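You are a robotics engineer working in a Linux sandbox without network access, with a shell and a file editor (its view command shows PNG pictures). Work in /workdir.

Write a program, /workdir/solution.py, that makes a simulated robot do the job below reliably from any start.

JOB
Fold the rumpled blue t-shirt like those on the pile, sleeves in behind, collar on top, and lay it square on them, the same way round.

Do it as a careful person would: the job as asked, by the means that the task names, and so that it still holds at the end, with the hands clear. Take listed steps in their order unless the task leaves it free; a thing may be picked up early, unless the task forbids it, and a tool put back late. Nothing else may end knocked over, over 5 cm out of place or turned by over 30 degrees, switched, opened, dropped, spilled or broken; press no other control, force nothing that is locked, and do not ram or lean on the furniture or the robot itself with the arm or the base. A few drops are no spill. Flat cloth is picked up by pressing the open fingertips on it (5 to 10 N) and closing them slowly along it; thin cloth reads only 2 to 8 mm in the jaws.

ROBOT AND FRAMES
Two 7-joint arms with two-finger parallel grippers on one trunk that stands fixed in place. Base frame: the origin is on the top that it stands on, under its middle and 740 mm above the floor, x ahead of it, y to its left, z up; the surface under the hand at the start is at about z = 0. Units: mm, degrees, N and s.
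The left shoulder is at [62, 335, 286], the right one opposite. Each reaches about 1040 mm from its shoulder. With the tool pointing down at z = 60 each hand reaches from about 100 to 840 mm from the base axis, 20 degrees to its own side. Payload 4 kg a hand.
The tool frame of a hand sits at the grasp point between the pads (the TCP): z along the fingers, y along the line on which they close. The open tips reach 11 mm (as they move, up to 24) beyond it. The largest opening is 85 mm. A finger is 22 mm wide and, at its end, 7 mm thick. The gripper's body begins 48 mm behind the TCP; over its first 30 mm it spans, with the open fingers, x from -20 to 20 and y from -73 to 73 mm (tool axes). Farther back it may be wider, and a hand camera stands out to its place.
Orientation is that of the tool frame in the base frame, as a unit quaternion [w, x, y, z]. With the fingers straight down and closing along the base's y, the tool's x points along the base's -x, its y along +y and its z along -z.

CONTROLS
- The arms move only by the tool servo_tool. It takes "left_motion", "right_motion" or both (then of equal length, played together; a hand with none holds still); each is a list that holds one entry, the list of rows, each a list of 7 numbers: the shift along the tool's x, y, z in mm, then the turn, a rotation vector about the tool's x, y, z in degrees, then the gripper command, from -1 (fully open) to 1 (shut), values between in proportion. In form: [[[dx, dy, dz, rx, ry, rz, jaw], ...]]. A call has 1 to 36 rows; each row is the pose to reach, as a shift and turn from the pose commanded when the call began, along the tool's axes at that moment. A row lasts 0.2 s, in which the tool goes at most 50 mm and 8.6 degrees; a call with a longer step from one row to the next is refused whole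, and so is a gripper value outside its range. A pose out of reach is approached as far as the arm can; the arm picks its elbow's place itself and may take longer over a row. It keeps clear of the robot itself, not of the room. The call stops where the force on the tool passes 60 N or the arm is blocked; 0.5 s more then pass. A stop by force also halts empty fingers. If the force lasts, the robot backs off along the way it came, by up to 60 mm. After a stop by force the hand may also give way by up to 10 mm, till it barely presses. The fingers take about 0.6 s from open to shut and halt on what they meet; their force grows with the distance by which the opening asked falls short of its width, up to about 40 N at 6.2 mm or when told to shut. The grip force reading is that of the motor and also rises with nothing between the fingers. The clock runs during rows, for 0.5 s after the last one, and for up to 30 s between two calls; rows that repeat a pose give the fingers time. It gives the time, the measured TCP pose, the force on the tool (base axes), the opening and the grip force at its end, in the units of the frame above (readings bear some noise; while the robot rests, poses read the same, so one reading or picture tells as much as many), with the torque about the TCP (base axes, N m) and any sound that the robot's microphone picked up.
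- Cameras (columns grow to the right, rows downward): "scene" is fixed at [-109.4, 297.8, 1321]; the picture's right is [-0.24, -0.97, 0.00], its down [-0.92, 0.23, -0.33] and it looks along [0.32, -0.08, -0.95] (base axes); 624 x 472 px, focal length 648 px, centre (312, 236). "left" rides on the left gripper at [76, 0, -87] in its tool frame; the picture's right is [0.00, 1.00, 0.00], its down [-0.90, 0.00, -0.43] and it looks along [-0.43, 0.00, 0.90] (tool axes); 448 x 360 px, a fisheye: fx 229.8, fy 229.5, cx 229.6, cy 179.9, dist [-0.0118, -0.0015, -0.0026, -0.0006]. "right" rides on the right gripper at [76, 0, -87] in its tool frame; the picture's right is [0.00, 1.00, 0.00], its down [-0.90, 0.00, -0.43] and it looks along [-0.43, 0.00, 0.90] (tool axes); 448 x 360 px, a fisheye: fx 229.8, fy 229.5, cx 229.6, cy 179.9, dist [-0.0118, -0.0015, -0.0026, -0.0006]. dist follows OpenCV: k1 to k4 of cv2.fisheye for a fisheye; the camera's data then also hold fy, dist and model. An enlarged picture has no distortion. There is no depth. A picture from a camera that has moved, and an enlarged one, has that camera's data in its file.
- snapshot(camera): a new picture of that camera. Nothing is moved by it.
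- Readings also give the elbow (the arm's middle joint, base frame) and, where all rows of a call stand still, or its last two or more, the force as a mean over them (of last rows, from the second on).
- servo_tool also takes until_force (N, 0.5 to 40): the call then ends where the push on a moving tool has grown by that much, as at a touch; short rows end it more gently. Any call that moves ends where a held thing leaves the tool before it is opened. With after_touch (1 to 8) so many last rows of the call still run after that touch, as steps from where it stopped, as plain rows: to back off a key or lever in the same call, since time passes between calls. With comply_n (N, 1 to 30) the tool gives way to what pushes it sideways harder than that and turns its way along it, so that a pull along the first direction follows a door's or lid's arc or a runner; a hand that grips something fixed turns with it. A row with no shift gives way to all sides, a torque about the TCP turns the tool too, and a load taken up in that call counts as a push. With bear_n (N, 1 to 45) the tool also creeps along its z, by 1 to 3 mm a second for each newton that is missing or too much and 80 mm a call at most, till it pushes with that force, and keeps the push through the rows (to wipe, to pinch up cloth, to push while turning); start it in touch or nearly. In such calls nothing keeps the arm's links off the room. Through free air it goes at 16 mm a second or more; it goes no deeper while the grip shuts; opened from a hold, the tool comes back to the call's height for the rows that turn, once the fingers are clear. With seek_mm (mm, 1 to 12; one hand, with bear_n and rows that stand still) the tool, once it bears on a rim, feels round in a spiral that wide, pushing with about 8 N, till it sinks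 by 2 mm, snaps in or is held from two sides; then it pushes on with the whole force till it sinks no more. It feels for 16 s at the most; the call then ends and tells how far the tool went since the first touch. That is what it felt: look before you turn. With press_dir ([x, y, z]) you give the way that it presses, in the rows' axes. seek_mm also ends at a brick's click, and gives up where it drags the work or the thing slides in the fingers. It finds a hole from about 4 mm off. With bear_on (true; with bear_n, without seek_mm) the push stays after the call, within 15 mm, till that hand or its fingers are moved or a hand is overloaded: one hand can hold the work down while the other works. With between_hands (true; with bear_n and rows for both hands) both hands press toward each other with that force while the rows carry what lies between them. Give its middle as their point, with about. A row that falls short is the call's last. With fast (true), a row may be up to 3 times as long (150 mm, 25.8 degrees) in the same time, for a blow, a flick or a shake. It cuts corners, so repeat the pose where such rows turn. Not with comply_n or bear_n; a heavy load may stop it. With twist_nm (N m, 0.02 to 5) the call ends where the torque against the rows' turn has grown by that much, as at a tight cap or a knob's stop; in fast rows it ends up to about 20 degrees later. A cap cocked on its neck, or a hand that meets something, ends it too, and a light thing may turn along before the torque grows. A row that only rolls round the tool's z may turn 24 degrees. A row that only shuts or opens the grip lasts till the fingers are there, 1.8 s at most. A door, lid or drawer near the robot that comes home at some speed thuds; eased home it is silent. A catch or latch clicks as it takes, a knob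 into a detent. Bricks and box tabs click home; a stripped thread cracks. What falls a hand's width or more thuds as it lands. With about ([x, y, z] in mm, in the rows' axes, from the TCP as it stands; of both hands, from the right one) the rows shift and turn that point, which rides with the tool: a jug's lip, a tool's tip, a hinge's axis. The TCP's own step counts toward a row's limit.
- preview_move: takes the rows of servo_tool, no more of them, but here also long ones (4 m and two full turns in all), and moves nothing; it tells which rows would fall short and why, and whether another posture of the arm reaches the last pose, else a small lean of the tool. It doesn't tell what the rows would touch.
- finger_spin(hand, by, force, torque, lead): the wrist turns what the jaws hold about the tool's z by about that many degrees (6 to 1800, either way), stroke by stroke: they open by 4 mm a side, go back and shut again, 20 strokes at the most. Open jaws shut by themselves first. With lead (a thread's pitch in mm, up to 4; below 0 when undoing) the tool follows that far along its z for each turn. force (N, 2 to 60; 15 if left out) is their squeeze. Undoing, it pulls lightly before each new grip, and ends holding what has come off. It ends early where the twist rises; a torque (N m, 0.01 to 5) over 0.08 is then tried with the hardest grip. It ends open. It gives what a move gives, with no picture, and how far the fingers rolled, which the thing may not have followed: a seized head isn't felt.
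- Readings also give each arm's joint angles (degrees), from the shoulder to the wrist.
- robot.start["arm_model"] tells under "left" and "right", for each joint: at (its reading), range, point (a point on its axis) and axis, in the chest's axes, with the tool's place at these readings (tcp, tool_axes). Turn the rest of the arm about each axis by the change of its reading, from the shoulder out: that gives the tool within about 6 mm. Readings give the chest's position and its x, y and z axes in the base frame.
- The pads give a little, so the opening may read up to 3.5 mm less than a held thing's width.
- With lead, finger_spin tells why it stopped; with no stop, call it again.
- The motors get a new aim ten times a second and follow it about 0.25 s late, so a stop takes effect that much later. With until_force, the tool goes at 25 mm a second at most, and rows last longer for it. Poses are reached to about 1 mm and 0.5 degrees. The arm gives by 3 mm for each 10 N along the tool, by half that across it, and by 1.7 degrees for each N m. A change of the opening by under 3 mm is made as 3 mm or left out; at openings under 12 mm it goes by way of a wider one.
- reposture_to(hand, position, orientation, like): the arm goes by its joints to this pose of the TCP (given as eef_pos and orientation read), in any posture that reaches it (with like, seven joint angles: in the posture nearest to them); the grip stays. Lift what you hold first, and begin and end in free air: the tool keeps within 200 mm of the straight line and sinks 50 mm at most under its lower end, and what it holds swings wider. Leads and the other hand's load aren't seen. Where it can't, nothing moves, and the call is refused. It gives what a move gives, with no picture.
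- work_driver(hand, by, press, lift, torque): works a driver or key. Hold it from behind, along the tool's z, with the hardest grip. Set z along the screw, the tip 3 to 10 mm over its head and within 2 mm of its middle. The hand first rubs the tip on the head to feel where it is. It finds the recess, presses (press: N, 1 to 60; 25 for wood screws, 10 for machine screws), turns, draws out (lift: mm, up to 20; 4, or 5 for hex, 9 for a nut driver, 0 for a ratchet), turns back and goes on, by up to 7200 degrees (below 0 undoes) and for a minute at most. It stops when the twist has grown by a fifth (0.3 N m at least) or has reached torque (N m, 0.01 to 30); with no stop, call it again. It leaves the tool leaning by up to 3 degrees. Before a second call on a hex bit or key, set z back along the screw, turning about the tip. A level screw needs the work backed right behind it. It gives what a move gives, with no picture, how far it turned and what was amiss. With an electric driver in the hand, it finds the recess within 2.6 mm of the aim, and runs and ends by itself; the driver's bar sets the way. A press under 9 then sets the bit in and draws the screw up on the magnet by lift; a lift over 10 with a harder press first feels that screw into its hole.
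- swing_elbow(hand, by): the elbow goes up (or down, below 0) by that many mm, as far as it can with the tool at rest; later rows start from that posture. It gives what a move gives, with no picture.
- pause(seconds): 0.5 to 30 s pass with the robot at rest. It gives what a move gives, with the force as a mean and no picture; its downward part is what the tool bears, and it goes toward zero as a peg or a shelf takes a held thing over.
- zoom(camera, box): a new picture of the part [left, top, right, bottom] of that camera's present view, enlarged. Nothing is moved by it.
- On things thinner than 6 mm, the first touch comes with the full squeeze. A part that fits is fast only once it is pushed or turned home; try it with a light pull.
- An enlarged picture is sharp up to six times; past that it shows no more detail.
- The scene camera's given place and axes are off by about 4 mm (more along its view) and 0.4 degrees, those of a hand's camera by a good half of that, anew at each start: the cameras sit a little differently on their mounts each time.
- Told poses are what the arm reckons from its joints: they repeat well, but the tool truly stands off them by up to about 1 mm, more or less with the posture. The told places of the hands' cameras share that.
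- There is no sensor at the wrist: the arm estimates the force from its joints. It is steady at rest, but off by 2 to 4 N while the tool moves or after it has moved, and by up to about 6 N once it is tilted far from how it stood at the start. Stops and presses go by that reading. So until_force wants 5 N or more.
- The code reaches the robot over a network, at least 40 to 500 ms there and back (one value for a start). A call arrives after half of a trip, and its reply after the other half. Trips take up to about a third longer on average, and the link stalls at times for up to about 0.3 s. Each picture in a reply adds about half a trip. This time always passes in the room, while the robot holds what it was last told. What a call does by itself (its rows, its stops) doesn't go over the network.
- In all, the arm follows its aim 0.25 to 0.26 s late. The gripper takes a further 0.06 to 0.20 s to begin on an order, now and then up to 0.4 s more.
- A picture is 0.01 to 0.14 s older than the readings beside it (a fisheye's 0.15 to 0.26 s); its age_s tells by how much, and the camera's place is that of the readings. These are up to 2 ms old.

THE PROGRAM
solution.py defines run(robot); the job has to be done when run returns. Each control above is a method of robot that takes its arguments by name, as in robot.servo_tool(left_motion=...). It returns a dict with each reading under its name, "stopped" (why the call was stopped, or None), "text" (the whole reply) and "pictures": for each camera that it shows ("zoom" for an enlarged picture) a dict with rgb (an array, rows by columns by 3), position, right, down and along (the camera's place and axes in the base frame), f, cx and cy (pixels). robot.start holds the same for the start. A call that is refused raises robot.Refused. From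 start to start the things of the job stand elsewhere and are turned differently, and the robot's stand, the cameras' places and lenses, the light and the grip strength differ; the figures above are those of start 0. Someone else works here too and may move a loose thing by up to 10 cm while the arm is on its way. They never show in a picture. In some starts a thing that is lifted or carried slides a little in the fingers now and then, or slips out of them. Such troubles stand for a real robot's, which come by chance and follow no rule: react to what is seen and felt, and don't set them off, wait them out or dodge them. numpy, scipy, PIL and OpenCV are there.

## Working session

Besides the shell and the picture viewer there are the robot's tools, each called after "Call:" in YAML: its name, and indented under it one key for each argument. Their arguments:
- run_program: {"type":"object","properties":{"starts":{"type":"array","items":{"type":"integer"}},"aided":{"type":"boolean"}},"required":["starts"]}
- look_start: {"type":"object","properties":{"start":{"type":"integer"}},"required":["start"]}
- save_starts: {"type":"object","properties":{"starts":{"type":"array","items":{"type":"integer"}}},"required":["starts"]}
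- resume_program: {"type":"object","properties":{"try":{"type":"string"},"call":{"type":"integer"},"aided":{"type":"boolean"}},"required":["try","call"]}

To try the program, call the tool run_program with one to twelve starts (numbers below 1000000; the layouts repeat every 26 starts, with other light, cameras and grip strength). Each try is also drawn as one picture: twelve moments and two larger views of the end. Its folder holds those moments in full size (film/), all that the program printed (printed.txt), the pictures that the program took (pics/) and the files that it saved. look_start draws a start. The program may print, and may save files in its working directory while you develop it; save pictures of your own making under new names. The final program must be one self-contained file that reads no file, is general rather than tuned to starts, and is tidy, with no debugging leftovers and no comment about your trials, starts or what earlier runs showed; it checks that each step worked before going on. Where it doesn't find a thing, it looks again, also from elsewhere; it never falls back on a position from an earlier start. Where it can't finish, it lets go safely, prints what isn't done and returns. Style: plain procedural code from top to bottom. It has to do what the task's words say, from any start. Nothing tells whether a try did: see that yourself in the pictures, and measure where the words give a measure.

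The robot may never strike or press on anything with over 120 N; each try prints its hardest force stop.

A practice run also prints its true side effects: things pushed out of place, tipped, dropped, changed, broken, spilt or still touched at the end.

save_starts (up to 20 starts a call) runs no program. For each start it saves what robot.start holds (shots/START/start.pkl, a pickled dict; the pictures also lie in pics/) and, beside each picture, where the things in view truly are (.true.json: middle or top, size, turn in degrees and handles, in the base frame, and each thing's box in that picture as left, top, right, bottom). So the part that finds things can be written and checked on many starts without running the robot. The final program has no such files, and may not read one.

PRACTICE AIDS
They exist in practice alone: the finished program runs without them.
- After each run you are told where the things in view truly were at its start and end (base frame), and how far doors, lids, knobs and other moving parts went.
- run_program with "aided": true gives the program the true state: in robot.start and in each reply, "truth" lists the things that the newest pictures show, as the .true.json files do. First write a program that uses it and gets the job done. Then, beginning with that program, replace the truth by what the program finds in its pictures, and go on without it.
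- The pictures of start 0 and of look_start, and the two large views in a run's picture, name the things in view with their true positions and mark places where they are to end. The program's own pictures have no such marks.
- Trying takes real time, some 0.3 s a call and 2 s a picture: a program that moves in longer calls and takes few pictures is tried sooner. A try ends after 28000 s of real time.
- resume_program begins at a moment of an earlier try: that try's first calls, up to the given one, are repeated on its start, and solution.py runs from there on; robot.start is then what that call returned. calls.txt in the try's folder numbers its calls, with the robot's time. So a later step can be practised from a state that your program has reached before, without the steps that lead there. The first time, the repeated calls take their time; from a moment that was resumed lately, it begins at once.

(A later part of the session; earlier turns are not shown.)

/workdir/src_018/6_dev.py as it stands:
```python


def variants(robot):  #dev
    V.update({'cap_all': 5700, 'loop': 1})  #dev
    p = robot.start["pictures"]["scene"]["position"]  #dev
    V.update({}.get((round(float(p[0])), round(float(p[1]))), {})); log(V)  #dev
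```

```bash
cd /workdir && cat src/5_job.py src/6_dev.py
```

```text
# ------------------------------------------------------------------ the steps of the job

def glance(stands):
    """Pictures from hands at (degrees outward, radius, yaw outward)."""
    move(leg({hand: aim(rig["base"][hand] + radius * turn(out * OUTWARD[hand]), LOOK_Z, yaw * OUTWARD[hand], OPEN, 0j)
              for hand, (out, radius, yaw) in stands.items()}, 100), leg({}, rows=2))
    return [photo(hand) for hand in stands]


def survey():
    """Find the table, the bench beside it, the pile and roughly the shirt."""
    unwind(0)
    pictures = []
    for out, radius in ((30, 380), (-15, 380), (75, 380), (160, 330)):
        if "pile" in world:
            break
        pictures += glance(dict.fromkeys(HANDS, (out, radius, out)))
        if out < 75:
            continue
        for hand in HANDS:
            if out < 90 and rig["dazzled"][OTHER[hand]] and not rig["dazzled"][hand]:
                pictures += glance({hand: (-65, 560, 0)})
        clear = [picture for picture in pictures if not glaring(picture)]
        views = [plan_view(picture, 0) for picture in (clear if len(clear) > 3 else pictures)]
        world["table"] = find_table(views)
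        world["on_table"] = inside(world["table"], PLAN) > 0
        world["bench"] = find_bench([plan_view(picture, BENCH_Z) for picture in clear or pictures])
        log("table", fr(world["table"][0]), ri(world["table"][1:]), "bench", fr(world["bench"][0]), ri(world["bench"][1:]))  #dev
        cloth = np.any([view["cloth"] for view in views], axis=0) & world["on_table"]
        printed = np.any([opened(view["print"], 3) for view in views], axis=0) & world["on_table"]
        for centre in patches(printed) + (patches(opened(cloth, 21)) if out > 90 else []):
            if "pile" not in world:
                locate_pile(centre)
    if "pile" not in world:
        raise RuntimeError("I can't find the pile")
    loose = opened(cloth & (inside(pile_box(), PLAN) < -40), 21)
    if not loose.any():
        raise RuntimeError("I can't find the shirt")
    return PLAN[loose]


def locate_pile(centre):
    for _ in range(2):
        frame = find_pile(view_of(centre + 230 * turn(np.arange(0, 360, 45)), PILE_Z - 5), centre)
        if frame:
            world["pile"] = frame
            if abs(pile_box()[0][0] - centre) < 60:
                return
            centre = pile_box()[0][0]


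def ring(points, margin=30):
    """A few points round a set of points."""
    ways = turn(np.arange(0, 360, 30))
    return points[np.argmax((points / ways[:, None]).real, axis=1)] + margin * ways


def seek_shirt(points):
    """A view of the loose shirt, which is looked for at points and then all over the table."""
    parts = [place(world["table"][0], along + mesh([-250, 250], [-300, 300])) for along in (0, 350, -350)]
    for area in (ring(points), *parts):
        view = find_shirt(view_of(area))
        if view["pile_moved"]:
            log("PILE MOVED")  #dev
            locate_pile(pile_box()[0][0])
            view = find_shirt(view)
        if view["shirt"].any():
            return view
    return None


def see_shirt(points):
    """A view of the loose shirt, which is expected at points, with its yoke and its chest where they show; or None."""
    for _ in range(3):
        view = seek_shirt(points)
        if view is None:
            break
        view["yoke"], view["edges"] = find_yoke(view)
        view["chest"] = find_print(view, view["shirt"])
        if view["yoke"] or view["chest"]:
            points = place(view["yoke"], top_edge(np.linspace(-250, 250, 9))) if view["yoke"] else place(view["chest"], mesh([-200, -WAIST_LINE], [-230, 230]))
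            if sample(view["seen"], points).all():
                break
            continue
        cut = ndimage.binary_dilation(view["shirt"]) & ~view["seen"] & world["on_table"]
        if cut.sum() * CELL < 200:
            break
        points = np.r_[PLAN[view["shirt"]], PLAN[cut] + 0.3 * (PLAN[cut] - PLAN[view["shirt"]].mean())]
    return view


def take_heap(view):
    """Take a heap by its top. Tells the hand."""
    eye = complex(*view["eye"][:2])
    centre = eye + 0.9 * (PLAN[view["shirt"]].mean() - eye)
    hand = min(HANDS, key=lambda h: strain(h, centre, 190) + 15 * (h == sleeve_hand()))
    log("heap", hand, ri(centre))  #dev
    move(leg({hand: aim(centre, 240, heading(hand, centre), OPEN, 0j), OTHER[hand]: rest(OTHER[hand])}, 100),
         leg({hand: aim(z=130)}, 60), leg({hand: aim(z=72)}, 25), leg({hand: aim(gap=20)}, rows=2), leg({hand: aim(gap=SHUT)}))
    check_hold(hand)
    return hand


def corner_for(hand, view, target=None):
    """The cost and the place of pinching a corner of the shirt: near target, or else far out."""
    cloth = view["shirt"] | ~view["known"]
    depth = depth_in(cloth)
    rim = PLAN[view["shirt"] & (depth > 12) & (depth < 16)]
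    if not len(rim):
        rim = PLAN[view["shirt"]]
    out = abs(rim - PLAN[view["shirt"]].mean())
    cost = 0.3 * (out.max() - out) if target is None else 1.5 * abs(rim - target)
    cost += 500 * sample(ndimage.uniform_filter(cloth.astype(np.float32), 45), rim)
    cost += 5 * crowding(rim, 25) + 3 * hindrance(rim, 15) + 2 * strain(hand, rim, 250, 750)
    cost += 3 * shunned(rim, 60)
    return cost.min(), rim[np.argmin(cost)]


def take_corner(view, hand, point):
    """Pinch the shirt at a point by its outline."""
    move(leg({OTHER[hand]: rest(OTHER[hand])}, 100))
    pinch({hand: point}, {hand: any_closing(hand, point, 1j * (point - PLAN[view["shirt"]].mean()))})


def trail(holder, top):
    """Hang the shirt from one hand and lay its lowest part on the table.

    Tells the tip of that tail, the way in which it was drawn, and the length that hung.
    """
    taker, run, sink = OTHER[holder], 430, 310

    def cost(frame):
        total = sum(crowding(place(frame, s), 120) for s in (30, 110, 190)) + crowding(place(frame, 300), 60) + crowding(place(frame, run), 20) / 2
        total = total + 3 * sum(strain(taker, place(frame, s), 300, 690) for s in (20, 190)) + sum(by_bench(place(frame, s), 90) for s in (0, run)) / 2
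        total = total + 3 * sum(strain(holder, place(frame, s), 250, 720) for s in (0, run / 2, run))
        total = total + 3 * clash({taker: place(frame, 190), holder: place(frame, run)}) + 0.3 * shunned(place(frame, 100), 200)
        return total + 0.1 * abs(place(frame, run) - rig["base"][holder]) + 0.1 * abs(frame[0] - rig["base"][taker]) + 0.03 * abs(frame[0] - spot(holder))

    frame, worst = best_frame(cost)
    log("trail", holder, fr(frame), "cost %.0f" % worst)  #dev
    rig["busy"] = place(frame, np.array([0, run / 2, run]))
    _, stand = look(place(frame, mesh([-70, 260], [-110, 110])), hands=[taker])
    start = frame[0]
    if rig["state"][holder][2] < 190:
        move(leg({holder: aim(z=200)}, 60))
    legs = [make_way(holder, stand), leg({taker: stand}, 100),
            leg({holder: aim(start, min(top + 80, 800), heading(holder, start), lean=0j)}, 80), leg({}, rows=2)]
    for _ in range(3):
        move(*legs, *[leg({holder: aim(place(frame, share * run), top - share * sink)}, 55) for share in (0, 0.25, 0.5, 0.75, 1)])
        check_hold(holder)
        points = local(frame, PLAN[find_shirt(plan_view(photo(taker)))["shirt"]])
        points = points[(abs(points.imag) < 200) & (points.real > -200)]
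        landing = np.min(points.real, initial=run)
        length = top - landing * sink / run
        log("tail top %.0f landing %.0f" % (top, landing))  #dev
        if landing < -50 and top < 700:
            top = min(top + 250, 790)
        elif landing > 220:
            top = max(length + 50 if landing < 330 else top - 230, sink + 90)
        else:
            tip = points[np.argmin(points.real + hindrance(place(frame, points), 20))]
            return place(frame, points[abs(points - tip) < 32].mean()), frame[1], length
        legs = [leg({holder: aim(start, min(top + 60, 800))}, 80), leg({}, rows=2)]
    raise RuntimeError("no tail of the shirt shows on the table")


def tauten(grips, most):
    """Draw the hands apart till the cloth between them pulls. Tells the grips, as far apart as they then are."""
    span = abs(spot("left") - spot("right"))
    move(pair_leg(spanned(spots(), span + most), rig["state"]["left"][2], 5), until_force=6)
    check_hold(*HANDS)
    log("taut %.0f from %.0f, grips %.0f" % (abs(spot("left") - spot("right")) - 5, span, abs(grips["left"] - grips["right"])))  #dev
    return spanned(grips, abs(spot("left") - spot("right")) - 5)


def lift(shift, z):
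    """Raise what both hands have pinched, toward the bulk of the cloth."""
    move(leg(both(z=60), 35), pair_leg({hand: spot(hand) + shift for hand in HANDS}, z, 60))
    check_hold(*HANDS)


def carry(*legs):
    """Move the hanging shirt and let it come to rest."""
    move(*legs, leg({}, rows=3))
    check_hold(*HANDS)


def laying(frame, grips, path):
    """Legs that take the grips through a path of (offset in the frame, z)."""
    return [pair_leg(placed(frame, grips, offset), z) for offset, z in path]


def lay(legs):
    move(*legs, leg(both(gap=36), rows=2))
    draw_out(HANDS)


def plan_spread(half, sleeve):
    """Where to lay a shirt that hangs by a sleeve and a hem corner, so that its shoulders or its free sleeve can be taken.

    Tells the cost, the frame of the held line at the end, and each hand's side in it.
    """
    landmarks = np.array([-80 + 330j, -239 + 270j, -330 + 150j, -345 - 40j, -100 + 315j, -355 - 5j, -365 - 165j])

    def cost(frame, side):
        grips = apart(side * half)
        total = 1.5 * path_cost(frame, grips, [-SPREAD_RUN], [-180, 0])
        total = total + sum(overhang(point, 0) for point in placed(frame, grips).values())
        total = total + sum(2 * overhang(place(frame, point), most) for most, points in
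                            ((-100, [0]), (0, [-200j, 200j]), (150, mesh([-380], [-250, 250])), (150, mesh([-SPREAD_RUN], [-130, 130]))) for point in points)
        total = total + swept_cost(frame, -SPREAD_RUN, 0, half, 85) + 120 * over(frame[1].real)
        for hand in HANDS:
            *neck, one, other, tip = (place(frame, point) for point in (landmarks if side * OUTWARD[hand] > 0 else landmarks.conj()))
            bad = sum(crowding(point, 45) for point in neck) + 2 * crowding(other, 60)
            bad = bad + hindrance(one, 25) + hindrance(other, 25) + 2 * either_way(one, other, 280, 720)
            bad = bad + 0.6 * (crowding(tip, 50) + by_bench(tip, 25))
            total = total + (1.0 if hand == sleeve else 0.15) * np.minimum(bad, 250 + 0.1 * bad)
        return total

    (frame, worst), side = min(((best_frame(lambda f: cost(f, side)), side) for side in (1, -1)), key=lambda option: option[0][1])
    return worst, frame, side


def spread(hang, sleeve):
    """Draw the shirt taut between the hands and lay it down. Tells the stage and where it lies."""
    worst, frame, side = plan_spread(hang / 2, sleeve)
    log("spread", sleeve, fr(frame), side, "cost %.0f" % worst); V["sleeve"] = sleeve  #dev
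    slack, wider = (placed(frame, apart(side * span / 2), 120 - SPREAD_RUN) for span in (hang - 170, hang - 110))
    low = min(HANDS, key=lambda hand: rig["state"][hand][2])
    move(leg({low: aim(z=150)}, 60), leg({hand: aim(point, 560, heading(hand, point)) for hand, point in slack.items()}, 70, paired=True),
         pair_leg(wider, 560, 30))
    check_hold(*HANDS)
    grips = tauten(apart(side), 190)
    world["held"] = frame, abs(grips["left"] - grips["right"])
    lay(laying(frame, grips, ((-SPREAD_RUN, 510), (5 - SPREAD_RUN, 425), (-SPREAD_RUN / 2, 232), (0, 40))))
    return "spread", place(frame, mesh([-420, -80], grips[sleeve].imag * np.array([1, -0.6])))


def shake_out(holder, top, sleeve, at_end=False):
    """Pass the lowest point from hand to hand till a sleeve and the far corner of the hem are held, and lay the shirt out.

    The hand named sleeve is likely to get the sleeve. The first grip is kept only if it is at an end of the shirt.
    """
    for attempt in range(6):
        tip, way, length = trail(holder, top)
        taker = OTHER[holder]
        log("tip", ri(tip), "hang %.0f" % length)  #dev
        try:
            pinch({taker: tip}, {taker: any_closing(taker, tip, 1j * way)})
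        except Missed:
            continue
        if length > 715 - 30 * over(attempt, 1) and holds(holder) and at_end:
            return spread(length, sleeve)
        move(leg({holder: aim(gap=OPEN), taker: aim(z=rig["state"][taker][2] + 65)}, rows=3),
             leg({holder: aim(spot(holder) + 30 * way, max(rig["state"][holder][2] + 60, 330)), taker: aim(z=200)}, 70))
        holder, top, at_end = taker, 790, True
    raise RuntimeError("the shirt doesn't hang out")


def shoulder_grips(view):
    """Where each hand takes a shoulder, on the table and in the frame of the shirt face up, and the cost of reaching there.

    The farther out the shoulders are taken, the flatter the shirt hangs.
    """
    pattern, up = along_line(top_edge(np.arange(NECK_HALF, WIDE_GRIP + 2.0))), face_up(view, view["yoke"])
    at = np.flatnonzero(pattern.imag > 180)[::-3]
    on_table, in_frame = view["edges"][:, at] - 13 * view["yoke"][1], pattern[at] - 13
    single = np.minimum(2 * crowding(on_table, 15), 70) + hindrance(on_table, 5)
    options = []
    for hands in (HANDS, HANDS[::-1]):
        reach = pair_cost(dict(zip(hands, (on_table[0][:, None], on_table[1]))), 230, 770) + np.add.outer(*single)
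        cost = reach + np.add.outer(*(shunned(on_table, 25) - 0.5 * in_frame.imag))
        i, j = np.unravel_index(np.argmin(cost), cost.shape)
        grips = dict(zip(hands, (in_frame[i].conj(), in_frame[j]) if up else (in_frame[i], in_frame[j].conj())))
        awkward = 3 * over(world["flat"][np.sign(grips["left"].imag)], 150)
        options.append((cost[i, j] + 0.25 * world["flat"][np.sign(grips["left"].imag)] + awkward,
                        dict(zip(hands, (on_table[0, i], on_table[1, j]))), grips, reach[i, j] + awkward))
    return min(options, key=lambda option: option[0])[1:]


def plan_flat(grips):
    """Where to lay the shirt flat from these grips, so that its chest shows and its waist can be taken.

    Tells the cost, the frame and how far the hands travel. With little room, the hem stays crumpled below the waist.
    """
    def cost(frame, run):
        start = grips["left"].real - run
        total = 2 * path_cost(frame, grips, [-run], [-180, 0]) + 3 * sum(overhang(point, -10) for point in placed(frame, grips).values())
        total = total + np.minimum(*(2.5 * pinch_cost(placed(frame, apart(side * 205), -WAIST_LINE), frame[1], 20)
                                     + 0.3 * world["doubled"][side] for side in (1, -1)))
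        total = total + 3 * sum(crowding(place(frame, p), 15) for p in mesh([-170, -235], [-100, 0, 100]))
        total = total + 0.5 * sum(crowding(place(frame, p), 15) for p in mesh([-300, -400], [-SHIRT_HALF, 0, SHIRT_HALF]))
        total = total + sum(overhang(place(frame, p), 90) for p in mesh([-60, start + 40], [-SHIRT_HALF, SHIRT_HALF]))
< truncated lines 294-359 >
... of carrying from frame to the pile."""
    costs = {}
    for option, cost in world["sides"].items():
        start, end = placed(frame, side_grips(*option)), placed(world["pile"], side_grips(*option))
        for hand, spin in spin_to(start, end).items():
            cost = cost + over(abs(wrist_turn(hand, start[hand], 1j * frame[1], spin) + spin), 150)
        costs[option] = cost + pinch_cost(start, 1j * frame[1], margin) + 0.3 * over(abs(swing(start, end)), 90)
    return costs


def waist_grips(frame, edges):
    """Where each hand takes the flat shirt on the line of the fold, and the cost of reaching there."""
    across = edges[:, None] - np.arange(SHIRT_HALF - WIDE_GRIP, 110, 8)
    in_frame = 1j * across * [[1], [-1]]
    on_table = place(frame, in_frame - WAIST_LINE)
    options = []
    for hands in (HANDS, HANDS[::-1]):
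        reach = pinch_cost(dict(zip(hands, (on_table[0][:, None], on_table[1]))), frame[1], 0)
        cost = reach - 0.4 * np.add.outer(*across) + 0.25 * world["doubled"][OUTWARD[hands[0]]]
        best = np.unravel_index(np.argmin(cost), cost.shape)
        options.append((cost[best], dict(zip(hands, on_table[[0, 1], best])), dict(zip(hands, in_frame[[0, 1], best])), reach[best]))
    return min(options, key=lambda option: option[0])[1:]


def plan_doubled(grips):
    """Where to lay the doubled shirt from these grips, so that a side fold can be taken."""
    def cost(frame):
        total = path_cost(frame, grips, [70], [-100, -210, 25 - WAIST_LINE])
        total = total + 2.5 * np.minimum.reduce(list(side_options(frame, 20).values()))
        total = total + sum(crowding(place(frame, p), 35) for p in mesh([-150, -220, -FOLD_LENGTH], [-100, 100]))
        total = total + 0.3 * sum(crowding(place(frame, p), 20) for p in (73j, -73j, *mesh([-90, -230, -FOLD_LENGTH], [-SHIRT_HALF, SHIRT_HALF])))
        total = total + 0.5 * pile_cost(frame, -FOLD_LENGTH, -20, SHIRT_HALF, 20)
        total = total + sum(overhang(place(frame, p), 70) for p in mesh([70, -FOLD_LENGTH], [-SHIRT_HALF, SHIRT_HALF]))
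        return total + swept_cost(frame, -FOLD_LENGTH, 50, SHIRT_HALF, 55) + 0.1 * swept_cost(frame, -290, -100, SLEEVE_HALF, 50)

    return best_frame(cost)


def fold_length(frame, points, grips):
    """Hang the flat shirt by its waist and lay it down doubled, with its hem behind."""
    goal, worst = plan_doubled(grips)
    hang = WAIST_LINE - NARROW / 2
    log("length fold", fr(frame), ri(list(points.values())), ri(list(grips.values())), "to", fr(goal), "cost %.0f" % worst)  #dev
    pinch(points, dict.fromkeys(HANDS, frame[1]), goals=placed(goal, grips, -hang))
    lift(0, hang + 70)
    grips = tauten(grips, 40)
    carry(pair_leg(placed(goal, grips, 65), hang + 90, 55))
    lay(laying(goal, grips, ((70, hang + 35), (-hang / 2, hang / 2 - 15), (15 - hang, 25), (-hang, 20))))
    world["laid"] = goal  #dev
    return "doubled", place(goal, mesh([20, -FOLD_LENGTH - 20], [-280, 280]))


def take_hem(hand, point, way):
    """Pinch farther along a way till the jaws hold the hem under the chest too, or the hands get too near. Tells how much farther."""
    farther = 0
    while abs(spot("left") - spot("right")) > 218 and rig["reading"][hand + "_opening"] < DOUBLE_FOLD:
        farther += 15
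        log("hem missed", rig["reading"][hand + "_opening"])  #dev
        with suppress(RuntimeError):
            move(leg({hand: aim(gap=NARROW)}, rows=4), bear_n=5)
        gather({hand: point}, [leg({hand: aim(z=rig["state"][hand][2] + 30, gap=NARROW)}, 20), leg({hand: aim(point + farther * way)})], press=10)
        check_hold(hand)
    return farther


def fold_sides(frame, length):
    """Hang the doubled shirt by one side fold and lay it on the pile with both sides behind."""
    locate_pile(pile_box()[0][0])
    costs = side_options(frame)
    side, collar_hand = min(costs, key=costs.get)
    grips = side_grips(side, collar_hand, length)
    pile = place(world["pile"], (length - FOLD_LENGTH) / 2 + 3), world["pile"][1]
    log("side fold", fr(frame), side, collar_hand, "cost %.0f" % min(costs.values()), ri(list(placed(frame, grips).values())), "to", fr(pile), ri(list(placed(pile, grips).values())))  #dev
    pinch(placed(frame, grips), dict.fromkeys(HANDS, 1j * frame[1]), goals=placed(pile, grips), press=10)
    grips[collar_hand] -= take_hem(collar_hand, place(frame, grips[collar_hand]), -frame[1])
    lift(-200j * side * frame[1], NEAR_LINE + SLEEVE_HALF + 40)
    grips = tauten(grips, 24)
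    rig["gates"] = gates(placed(pile, grips, -1j * side * NEAR_LINE))
    there, down = to_pile(pile, grips)
    carry(*there, leg({}, rows=7))
    photo("left"); photo("right")  #dev
    lay(down)
    return "piled", None


def put_down():
    """Lower whatever is held to a free part of the table and let go. Tells where."""
    free = PLAN[::8, ::8].ravel()
    centre = free[np.argmin(crowding(free, 260) + sum(strain(hand, free, 300, 650) for hand in HANDS))]
    for attempt in range(4):
        order = sorted(HANDS, key=lambda hand: (holds(hand), rig["state"][hand][2]))
        try:
            if attempt > 1:
                move(leg({order[0]: aim(gap=NARROW)}, rows=3))
                unwind(0)
                rig["gates"] = []
            elif attempt or max(inside(world["bench"], point) for point in spots().values()) > -BENCH_GAP:
                move(leg({hand: aim(spot(hand) + 40 * unit(centre - spot(hand)), rig["state"][hand][2] + 40) for hand in HANDS}, 20))
            come_back()
            for hand in order:
                if holds(hand) and not holds(OTHER[hand]):
                    move(leg({hand: aim(z=max(rig["state"][hand][2], 700))}))
                    move(make_way(hand, rest(OTHER[hand])), leg({OTHER[hand]: rest(OTHER[hand])}, 80),
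                         leg({hand: aim(centre, 760, heading(hand, centre), lean=0j)}, 60), leg({}, rows=3), leg({hand: aim(z=120)}, 60))
                let_go([hand], NARROW)
            break
        except RuntimeError as trouble:
            log("PUT DOWN", attempt, trouble)  #dev
            print("Stopped while putting the shirt down:", trouble)
    return centre + mesh([-250, 250], [-250, 250])


def start_over(stage, view):
    """Take the shirt up where the shaking has the best chance, and shake it out.

    A sleeve tip is best, with the hand from which the later steps go well; then a corner of the hem; then any corner.
    Farthest from the line by which it was spread lies a sleeve tip, or the hem if both sleeves were held.
    """
    points = PLAN[view["shirt"]]
    if world.pop("heap", False) and len(points) * CELL ** 2 < HEAP_AREA and abs(points - points.mean()).max() < 230:
        holder = take_heap(view)
        return shake_out(holder, 520, OTHER[holder])
    options, ends = [], [] if stage == "doubled" else find_ends(view)
    if stage == "spread" and not ends:
        frame, span = world["held"]
        ends = [(points[np.argmin(local(frame, points).real)], int(span > 725))]
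        log("   apex")  #dev
    for (end, side), hand in product([(None, 1)] + ends, HANDS):
        cost, point = corner_for(hand, view, end)
        at_end, sleeve = end is not None and abs(point - end) < 70, hand if side else OTHER[hand]
        cost += world["spread"][sleeve] + (320 if not at_end else min(world["flat"][side * OUTWARD[hand]], 200) if side else 150)
        options.append((cost, hand, point, sleeve, at_end))
        log("   option", hand, end is not None and ri(end), side, ri(point), at_end, int(cost))  #dev
    _, hand, point, sleeve, at_end = min(options, key=lambda option: option[0])
    log("corner", hand, ri(point), "sleeve", sleeve, at_end)  #dev
    take_corner(view, hand, point)
    return shake_out(hand, 790, sleeve, at_end)


def next_step(stage, view):
    """Do the next step of the folding if the shirt lies right for it. Tells the new stage and where the shirt then lies, or None."""
    yoke, chest = view["yoke"], view["chest"]
    laid = world.pop("laid", None)  #dev
    if laid: log("expected", stage, fr(laid), *[f and (ri(local(laid, f[0])), round(bearing(f[1] / laid[1]))) for f in (yoke, chest)])  #dev
    if chest and yoke and abs(chest[0] - yoke[0]) < 15:
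        chest = (chest[0] + yoke[0]) / 2, unit(chest[1] + yoke[1])
    if stage == "doubled" and (chest or yoke and face_up(view, yoke)):
        frame = chest or yoke
        length, skew = cross_fold(view, frame) or (FOLD_LENGTH, 0)
        sides = side_edges(view, frame, 300)
        log("lengths %.0f skew %.1f" % (length, skew), ri(sides))  #dev
        if -19 < length - FOLD_LENGTH < 15 and abs(skew) < 4 and sides.min() > 200:
            return fold_sides((frame[0], frame[1] * turn(skew)), length)
    if stage == "flat" and chest:
        sides = side_edges(view, chest, WAIST_LINE)
        points, grips, cost = waist_grips(chest, sides)
        log("waist", ri(sides), "cost %.0f" % cost)  #dev
        if sides.min() > 188 and sides.sum() > 430 and cost < 80:
            return fold_length(chest, points, grips)
    if stage != "doubled" and yoke and shoulders_clear(view):
        points, grips, cost = shoulder_grips(view)
        log("shoulders cost %.0f" % cost, np.sign(grips["left"].imag))  #dev
        if cost < 90:
            return lay_flat(view, points, grips)
    return None


def take_off_pile():
    """Pinch the shirt that lies on the pile at a place in easy reach, near a shoulder. Tells the hand."""
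    points = place(world["pile"], mesh(np.arange(-60, -330, -20), np.arange(-100, 101, 20)))
    wish = 0.1 * abs(points - place(world["pile"], -70 + 100j)) + 5 * shunned(points, 70)
    costs = {hand: wish + strain(hand, points) + 30 * (hand != sleeve_hand()) for hand in HANDS}
    hand = min(HANDS, key=lambda h: costs[h].min())
    point = points[np.argmin(costs[hand])]
    log("off pile", hand, ri(point))  #dev
    unwind(20)
    move(leg({OTHER[hand]: rest(OTHER[hand])}, 100))
    pinch({hand: point}, {hand: any_closing(hand, point, world["pile"][1] * 1j ** (1 + len(world["missed"])))}, gap=70, press=10)
    return hand


def lies_square():
    """Whether the folded shirt lies square on the pile, with nothing sticking out."""
    points = place(pile_box()[0], mesh([-220, 220], [-180, 180]))
    for shift in (0, 150j, -150j):
        view = view_of(points + shift * world["pile"][1], PILE_Z + 17)
        chest = find_print(view, inside(pile_box(), PLAN) > -40)
        if chest:
            break
    photo("scene")  #dev
    farthest, most = past_pile(view)
    log("final", chest and (ri(local(world["pile"], chest[0])), round(bearing(chest[1] / world["pile"][1]), 1)), "past %.0f sticks %.0f" % (farthest, most), "creases", chest and int(creases(view, chest)))  #dev
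    hand = min(HANDS, key=lambda h: abs(spot(h) - complex(*view["eye"][:2])))  #dev
    c, r, _ = pixels(photo(hand), points, PILE_Z + 15)  #dev
    rig["robot"].zoom(camera=hand, box=[max(0, int(c.min())), max(0, int(r.min())), min(447, int(c.max())), min(359, int(r.max()))])  #dev
    rig["n"] += 1; log(" ", rig["n"], "zoom", hand)  #dev
    if not chest or creases(view, chest) > 300 * (1 + world["redone"] / 2):
        return False
    return abs(chest[0] - world["pile"][0]) < 22 and abs(bearing(chest[1] / world["pile"][1])) < 5 and farthest < 26 and most < 16


def cap(name):  #dev
    if time.time() - rig["t0"] > V.get("cap_" + name, 1e9): raise TimeoutError("CAP")  #dev


def extra(costs):
    return {option: cost - min(costs.values()) for option, cost in costs.items()}


def weigh_hands():
    """What it costs extra to hold which side with which hand in each step, with the pile where it is."""
    world["spread"] = extra({hand: plan_spread(380, hand)[0] + 40 * (hand == "right") for hand in HANDS})
    world["sides"] = extra({(side, hand): 12 * weigh_side(side, hand) for side in (1, -1) for hand in HANDS})
    world["doubled"] = extra({side: plan_doubled(apart(side * WIDE_GRIP))[1] for side in (1, -1)})
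    world["flat"] = extra({side: plan_flat(apart(side * 218, -92))[0] for side in (1, -1)})
    log("weighed", *[{k: int(v) for k, v in world[d].items()} for d in ("spread", "sides", "doubled", "flat")])  #dev


def sleeve_hand():
    return min(HANDS, key=world["spread"].get)


def job():
    """Tells what isn't done, or None."""
    stage, points = "rumpled", survey()
    weigh_hands()
    while True:
        late = rig["reading"]["t"] > TIME_LIMIT
        try:
            if stage == "piled":
                come_back()
                if lies_square():
                    return None
                if late:
                    return "the shirt is on the pile, but doesn't lie neatly."
                holder = take_off_pile()
                stage, world["redone"] = "rumpled", world["redone"] + 1
                move(leg({holder: aim(z=790)}, 50))
                stage, points = shake_out(holder, 790, holder)
            view = see_shirt(points)
            photo("scene")  #dev
            if view is None:
                if lies_square():
                    return "I can't find the shirt."
                stage = "piled"
                continue
            unwind(20)
            result = next_step(stage, view) if len(world["missed"]) < 3 else None
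            if late and not result:
                return "the shirt isn't folded; it lies on the table."
            stage, points = result or start_over(stage, view)
        except Missed:
            print("The fingers have missed the cloth; looking again.")
        except RuntimeError as trouble:
            log("TROUBLE", trouble)  #dev
            print("Starting again:", trouble)
            stage, points = "piled" if stage == "piled" else "rumpled", put_down()
            if late:
                return "I was stopped and have let go of the shirt."


def run(robot):
    rig.update(robot=robot, reading=robot.start, state={}, sent={}, base={}, gates=[], dazzled=dict.fromkeys(HANDS, False))
    rig.update(t0=time.time(), n=0); world.clear(); variants(robot)  #dev
    world.update(bench=((5000, 1), 0, 0), heap=True, missed=[], redone=0)
    for hand in HANDS:
        base = np.add(robot.start["arm_model"][hand]["point"][0], robot.start["chest position"])
        rig["base"][hand], rig["state"][hand] = complex(*base[:2]), aim(yaw=0, gap=OPEN)
        resync(hand)
    try:
        undone = job()
    except RuntimeError as trouble:
        undone = "the shirt isn't folded: %s." % trouble
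    except Exception:  #dev
        log(traceback.format_exc()); undone = "EXC " + traceback.format_exc()[-100:]  #dev
    print("Not done: " + undone if undone else "The shirt lies folded on the pile.")


def variants(robot):  #dev
    global lies_square  #dev
    V.update({'cap_all': 5700}); log(V)  #dev
    real = getattr(lies_square, "real", lies_square)  #dev
    lies_square = lambda: log("VERDICT", real())  #dev
    lies_square.real = real  #dev
```

```bash
cd /workdir && sed -n 290,362p src/5_job.py; cat src/4_plan.py
```

```text
                                     + 0.3 * world["doubled"][side] for side in (1, -1)))
        total = total + 3 * sum(crowding(place(frame, p), 15) for p in mesh([-170, -235], [-100, 0, 100]))
        total = total + 0.5 * sum(crowding(place(frame, p), 15) for p in mesh([-300, -400], [-SHIRT_HALF, 0, SHIRT_HALF]))
        total = total + sum(overhang(place(frame, p), 90) for p in mesh([-60, start + 40], [-SHIRT_HALF, SHIRT_HALF]))
        total = total + sum(by_bench(place(frame, p), -50) for p in mesh([start - 20], [-SHIRT_HALF, 0, SHIRT_HALF]))
        total = total + 0.3 * pile_cost(frame, start, -90, SHIRT_HALF, 10) + swept_cost(frame, start - 40, -70, SHIRT_HALF, 55)
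        return total + 0.1 * swept_cost(frame, -290, -150, SLEEVE_HALF, 50) + 0.7 * over(FLAT_RUN, run) - 0.1 * over(run, FLAT_RUN)

    (frame, worst), run = min(((best_frame(lambda f: cost(f, run)), run) for run in FLAT_RUN + np.array([-100, -50, 0, 80])), key=lambda option: option[0][1])
    return worst, frame, run


def lay_flat(view, points, grips):
    """Hang the shirt by its shoulders and lay it flat, face up."""
    middle, gap = sum(points.values()) / 2, 44
    closings = {hand: any_closing(hand, point, view["yoke"][1]) for hand, point in points.items()}
    shifts = {hand: closings[hand] * (unit(middle - point) / closings[hand]).real * gap / 2 for hand, point in points.items()}
    grips = {hand: point - 1j * np.sign(point.imag) * (3 + abs(shifts[hand])) for hand, point in grips.items()}
    worst, goal, run = plan_flat(grips)
    log("lay flat", fr(view["yoke"]), "up" if face_up(view, view["yoke"]) else "down", ri(list(points.values())), ri(list(grips.values())), "to", fr(goal), "cost %.0f" % worst, "run", run, "left", np.sign(grips["left"].imag))  #dev
    pinch(points, closings, goals=placed(goal, grips), gap=gap, shifts=shifts)
    lift(0.6 * (PLAN[view["shirt"]].mean() - middle), 450)
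    grips = tauten(grips, 70 + over(abs(grips["left"] - grips["right"]), abs(points["left"] - points["right"])))
    carry(pair_leg(placed(goal, grips, 0.6 * over(FLAT_RUN, run) - run), 690, 60))
    lay(laying(goal, grips, ((-run, 40 + 0.85 * run), (-run / 2, 40 + 0.42 * run), (0, 35))))
    world["laid"] = goal  #dev
    return "flat", place(goal, mesh([-120, -420], [-250, 250]))


def side_grips(side, collar_hand, length=FOLD_LENGTH):
    """The two places on a side fold by which the doubled shirt is carried; the one at the collar takes the hem too."""
    hem = 2 * length - SHIRT_LENGTH + 6
    return {collar_hand: 1j * side * NEAR_LINE - max(hem, 55) - 40, OTHER[collar_hand]: 1j * side * NEAR_LINE + 22 - length}


def to_pile(pile, grips):
    """The legs that carry the doubled shirt over the pile, and those that lay its far side outward and its front back over that.

    A hand that can't reach the far edge waits above while the cloth rolls out to it.
    """
    inward, span = -1j * np.sign(grips["left"].imag), abs(grips["left"] - grips["right"])
    width, sleeve = NEAR_LINE + FAR_LINE, SLEEVE_HALF - FAR_LINE
    ways = np.arange(width + 1)
    reach = {hand: ways[abs(place(pile, grips[hand] + ways * inward) - rig["base"][hand]) < 1040].max(initial=0) for hand in HANDS}
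    short = max(min(reach.values()), width - sleeve)

    def at(way, z, step=35):
        points = {hand: grips[hand] + min(way, reach[hand]) * inward + FLARE * min(z / width, 1) for hand in HANDS}
        return pair_leg(spanned(placed(pile, points), span), PILE_Z + z, step)

    path = [(way, 2 * width - 27 - way) for way in sorted({width - sleeve, short, width})] + [(short, short - 27)] * int(short < width)
    return ([pair_leg(gate, width + sleeve + 30) for gate in gates(placed(pile, grips, NEAR_LINE * inward))] + [at(width - sleeve, width + sleeve + 25, 40)],
            [at(*point) for point in path + [(NARROW / 2 + 15, 40), (NARROW / 2, 25)]])


def weigh_side(side, collar_hand):
    """The cost of laying the shirt on the pile by that side fold and with that hand at the collar."""
    grips = side_grips(side, collar_hand)
    legs, ends = sum(to_pile(world["pile"], grips), []), placed(world["pile"], grips)
    now = {hand: np.nan_to_num(goal) for hand, goal in legs[0][0].items()}
    for hand, point in spots(now).items():
        now[hand][3] = heading(hand, point) + wrist_turn(hand, point, 1j * (spots(now)["left"] - spots(now)["right"]), spin_to(spots(now), ends)[hand])
    paths, worst = rows_of(now, legs[1:])
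    radii = np.array([abs(ends[hand] - rig["base"][hand]) for hand in HANDS])
    lean = sum(np.hypot(*paths[hand][-1, 5:]) for hand in HANDS)
    return worst + clash(spots(now)) + 0.4 * lean + (over(radii, 900) + 0.08 * over(radii, 600)).sum()


def side_options(frame, margin=0):
    """For each side fold and each hand at the collar: the cost of carrying from frame to the pile."""
    costs = {}
    for option, cost in world["sides"].items():
        start, end = placed(frame, side_grips(*option)), placed(world["pile"], side_grips(*option))
# ------------------------------------------------------------------ choosing places
# Costs are in mm by which something is too near, too far or off the table.

def room(points):
    """Distance from the pile, the post's foot and the arms' bases."""
    posts = [abs(points - post) - 50 for post in (0, -80, *rig["base"].values())]
    return np.minimum.reduce([-in_pile(points), *posts])


def crowding(points, margin):
    return over(margin, room(points)) + over(margin, inside(world["table"], points))


def by_bench(points, margin=0):
    return 3 * over(inside(world["bench"], points), -BENCH_GAP - margin)


def hindrance(points, margin=0):
    """Cost of a hand that is low at points."""
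    return by_bench(points, margin) + 3 * over(POST_GAP + margin, off_line(points, 0, -80))


def overhang(points, most):
    """Cost of cloth that reaches more than most past the table's edge, or touches the bench."""
    return over(-most, inside(world["table"], points)) + 2 * over(inside(world["bench"], points), -20)


def off_line(point, start, end):
    share = np.clip(((point - start) / (end - start + 1e-6)).real, 0, 1)
    return abs(start + share * (end - start) - point)


def strain(hand, points, nearest=275, farthest=710):
    """Cost of reaching points; the default range is that of an upright tool on the table."""
    base = rig["base"][hand]
    radius = abs(points - base)
    return (over(nearest, radius) + over(radius, farthest) + 5 * over(OUTWARD[hand] * heading(hand, points), 175)
            + over(130, off_line(POST, base, points)) + over(190, off_line(rig["base"][OTHER[hand]], base, points)))


def clash(points):
    """Cost of two hands that stand in the way of each other's arms."""
    left, right, bases = points["left"], points["right"], rig["base"]
    gap = np.minimum(off_line(left, bases["right"], right), off_line(right, bases["left"], left))

    def side(point, start, end):
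        return np.sign(((point - start) / (end - start + 1e-6)).imag)

    crossed = ((side(left, bases["right"], right) != side(bases["left"], bases["right"], right))
               & (side(right, bases["left"], left) != side(bases["right"], bases["left"], left)))
    gap = np.where(crossed, -gap, gap)
    return over(190, gap) + 3 * over(135, gap)


def pair_cost(points, nearest=160, farthest=820):
    return sum(strain(hand, points[hand], nearest, farthest) for hand in HANDS) + clash(points)


def pinch_cost(points, closing, margin):
    """Cost of pinching with both hands, with a margin for errors; a tool may tilt about the line of closing but not along it."""
    total = pair_cost(points, 160 + margin, 840 - margin)
    for hand, point in points.items():
        out = point - rig["base"][hand]
        tilting = over(250 + margin, abs(out)) + over(abs(out), 730 - margin)
        total = total + (0.15 + abs((unit(out) / closing).real)) * tilting + crowding(point, 25 + margin) + hindrance(point, 5 + margin) / 2
    return total


def either_way(one, other, nearest, farthest):
    """Cost of taking two points, each with the hand that suits it."""
    return np.minimum(*(pair_cost(dict(zip(hands, (one, other))), nearest, farthest) for hands in (HANDS, HANDS[::-1])))


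def covered(frame, start, end, half, margin, points):
    """Cost of points that are under a strip of cloth along a frame, or within margin of it."""
    strip = (place(frame, (start + end) / 2), frame[1]), (end - start) / 2, half
    return sum(over(inside(strip, point), -margin) for point in points)


def swept_cost(*strip):
    depth = covered(*strip, (0, *rig["base"].values()))
    return 2 * depth + 4 * over(depth, 35)


def path_cost(frame, grips, high, low):
    """Cost of a pair of hands that passes offsets in a frame, first high and then low."""
    return (2 * sum(pair_cost(placed(frame, grips, offset)) for offset in (*high, *low))
            + 2 * sum(hindrance(point) + by_bench(point, 10) / 2 for offset in low for point in placed(frame, grips, offset).values()))


def pile_cost(*strip):
    return covered(*strip, place(world["pile"], np.r_[mesh([-33, -FOLD_LENGTH], [-FOLD_HALF, FOLD_HALF]), -FOLD_LENGTH / 2, 0]))


def shunned(points, radius):
    """Cost of points near the places where the latest pinches have missed."""
    return over(radius, abs(points[..., None] - np.array(world["missed"][-3:]))).sum(-1)


def any_closing(hand, point, wish):
    """The wished line of closing, or one on which both fingertips touch where the tool has to tilt or the pile is near."""
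    out = point - rig["base"][hand]
    if abs(least_tilt(np.array([abs(out)]), np.zeros(1))[0]) > 3.5:
        return 1j * unit(out)
    angles = np.arange(-90, 90, 10)
    ways = unit(wish) * turn(angles)
    one, other = (np.clip(in_pile(point + reach * ways), -25, 15) for reach in (28, -28))
    return ways[np.argmin(abs(one - other) + 0.05 * abs(angles))]


def apart(half, along=0):
    """Grips in a frame, to both sides of its axis."""
    return {hand: along + 1j * OUTWARD[hand] * half for hand in HANDS}


def placed(frame, points, offset=0):
    return {hand: place(frame, point + offset) for hand, point in points.items()}


def best_frame(cost):
    """The frame on the table with the least cost, and that cost."""
    origins = PLAN[::16, ::16][inside(world["table"], PLAN[::16, ::16]) > -40]
    ways = turn(np.arange(0, 360, 10.0))
    for size in (10, 4, 0):
        frames = np.repeat(origins, len(ways)), np.tile(ways, len(origins))
        costs = cost(frames)
        origin, way = (part[np.argmin(costs)] for part in frames)
        steps = size * np.arange(-4, 5)
        origins, ways = origin + mesh(steps, steps), way * turn(steps / 4)
    return (origin, way), costs.min()


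def look(points, z=5, hands=HANDS):
    """Take a picture of points with the empty hand that sees them best."""
    options = []
    for hand in hands:
        headings = OUTWARD[hand] * np.arange(-80, 171, 10.0)
        radius, out, swivel = (a.ravel() for a in np.meshgrid(np.arange(260, 601, 40.0), headings, np.arange(-90, 91, 30.0)))
        stand = rig["base"][hand] + radius * turn(out)
        eye = stand + 76 * turn(out + swivel)
        seen = (points - eye[:, None]) / turn(out + swivel)[:, None]
        height = LOOK_Z + 110 - z
        cost = (over(seen.real, 0.3 * height) + 0.3 * over(-0.6 * height, seen.real) + 0.7 * over(-0.8 * height, seen.real)
                + over(abs(seen.imag), height)).max(1) + 400 * rig["dazzled"][hand]
        cost += 0.2 * abs(eye - points.mean()) + 0.05 * abs(stand - spot(hand)) + 0.1 * abs(swivel)
        cost += 5 * (over(120, off_line(POST, rig["base"][hand], stand)) + over(150, abs(eye - POST))) + over(abs(out), 100)
        if holds(OTHER[hand]):
            for busy in rig["busy"]:
                cost += 5 * (clash({hand: stand, OTHER[hand]: busy}) + over(250, np.minimum(abs(stand - busy), abs(eye - busy) + 30)))
        i = np.argmin(cost)
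        options.append((cost[i], hand, aim(stand[i], LOOK_Z, out[i] + swivel[i], OPEN, 0j)))
    _, hand, goal = min(options, key=lambda option: option[0])
    return hand, goal


def view_of(points, z=5):
    """A plan view of points, with the other hand out of the way."""
    hand, goal = look(points, z)
    legs = leg({hand: goal, OTHER[hand]: rest(OTHER[hand])}, 100), leg({}, rows=1)
    try:
        move(*legs)
    except RuntimeError:
        unwind(0)
        move(*legs)
    return plan_view(photo(hand), z)
```

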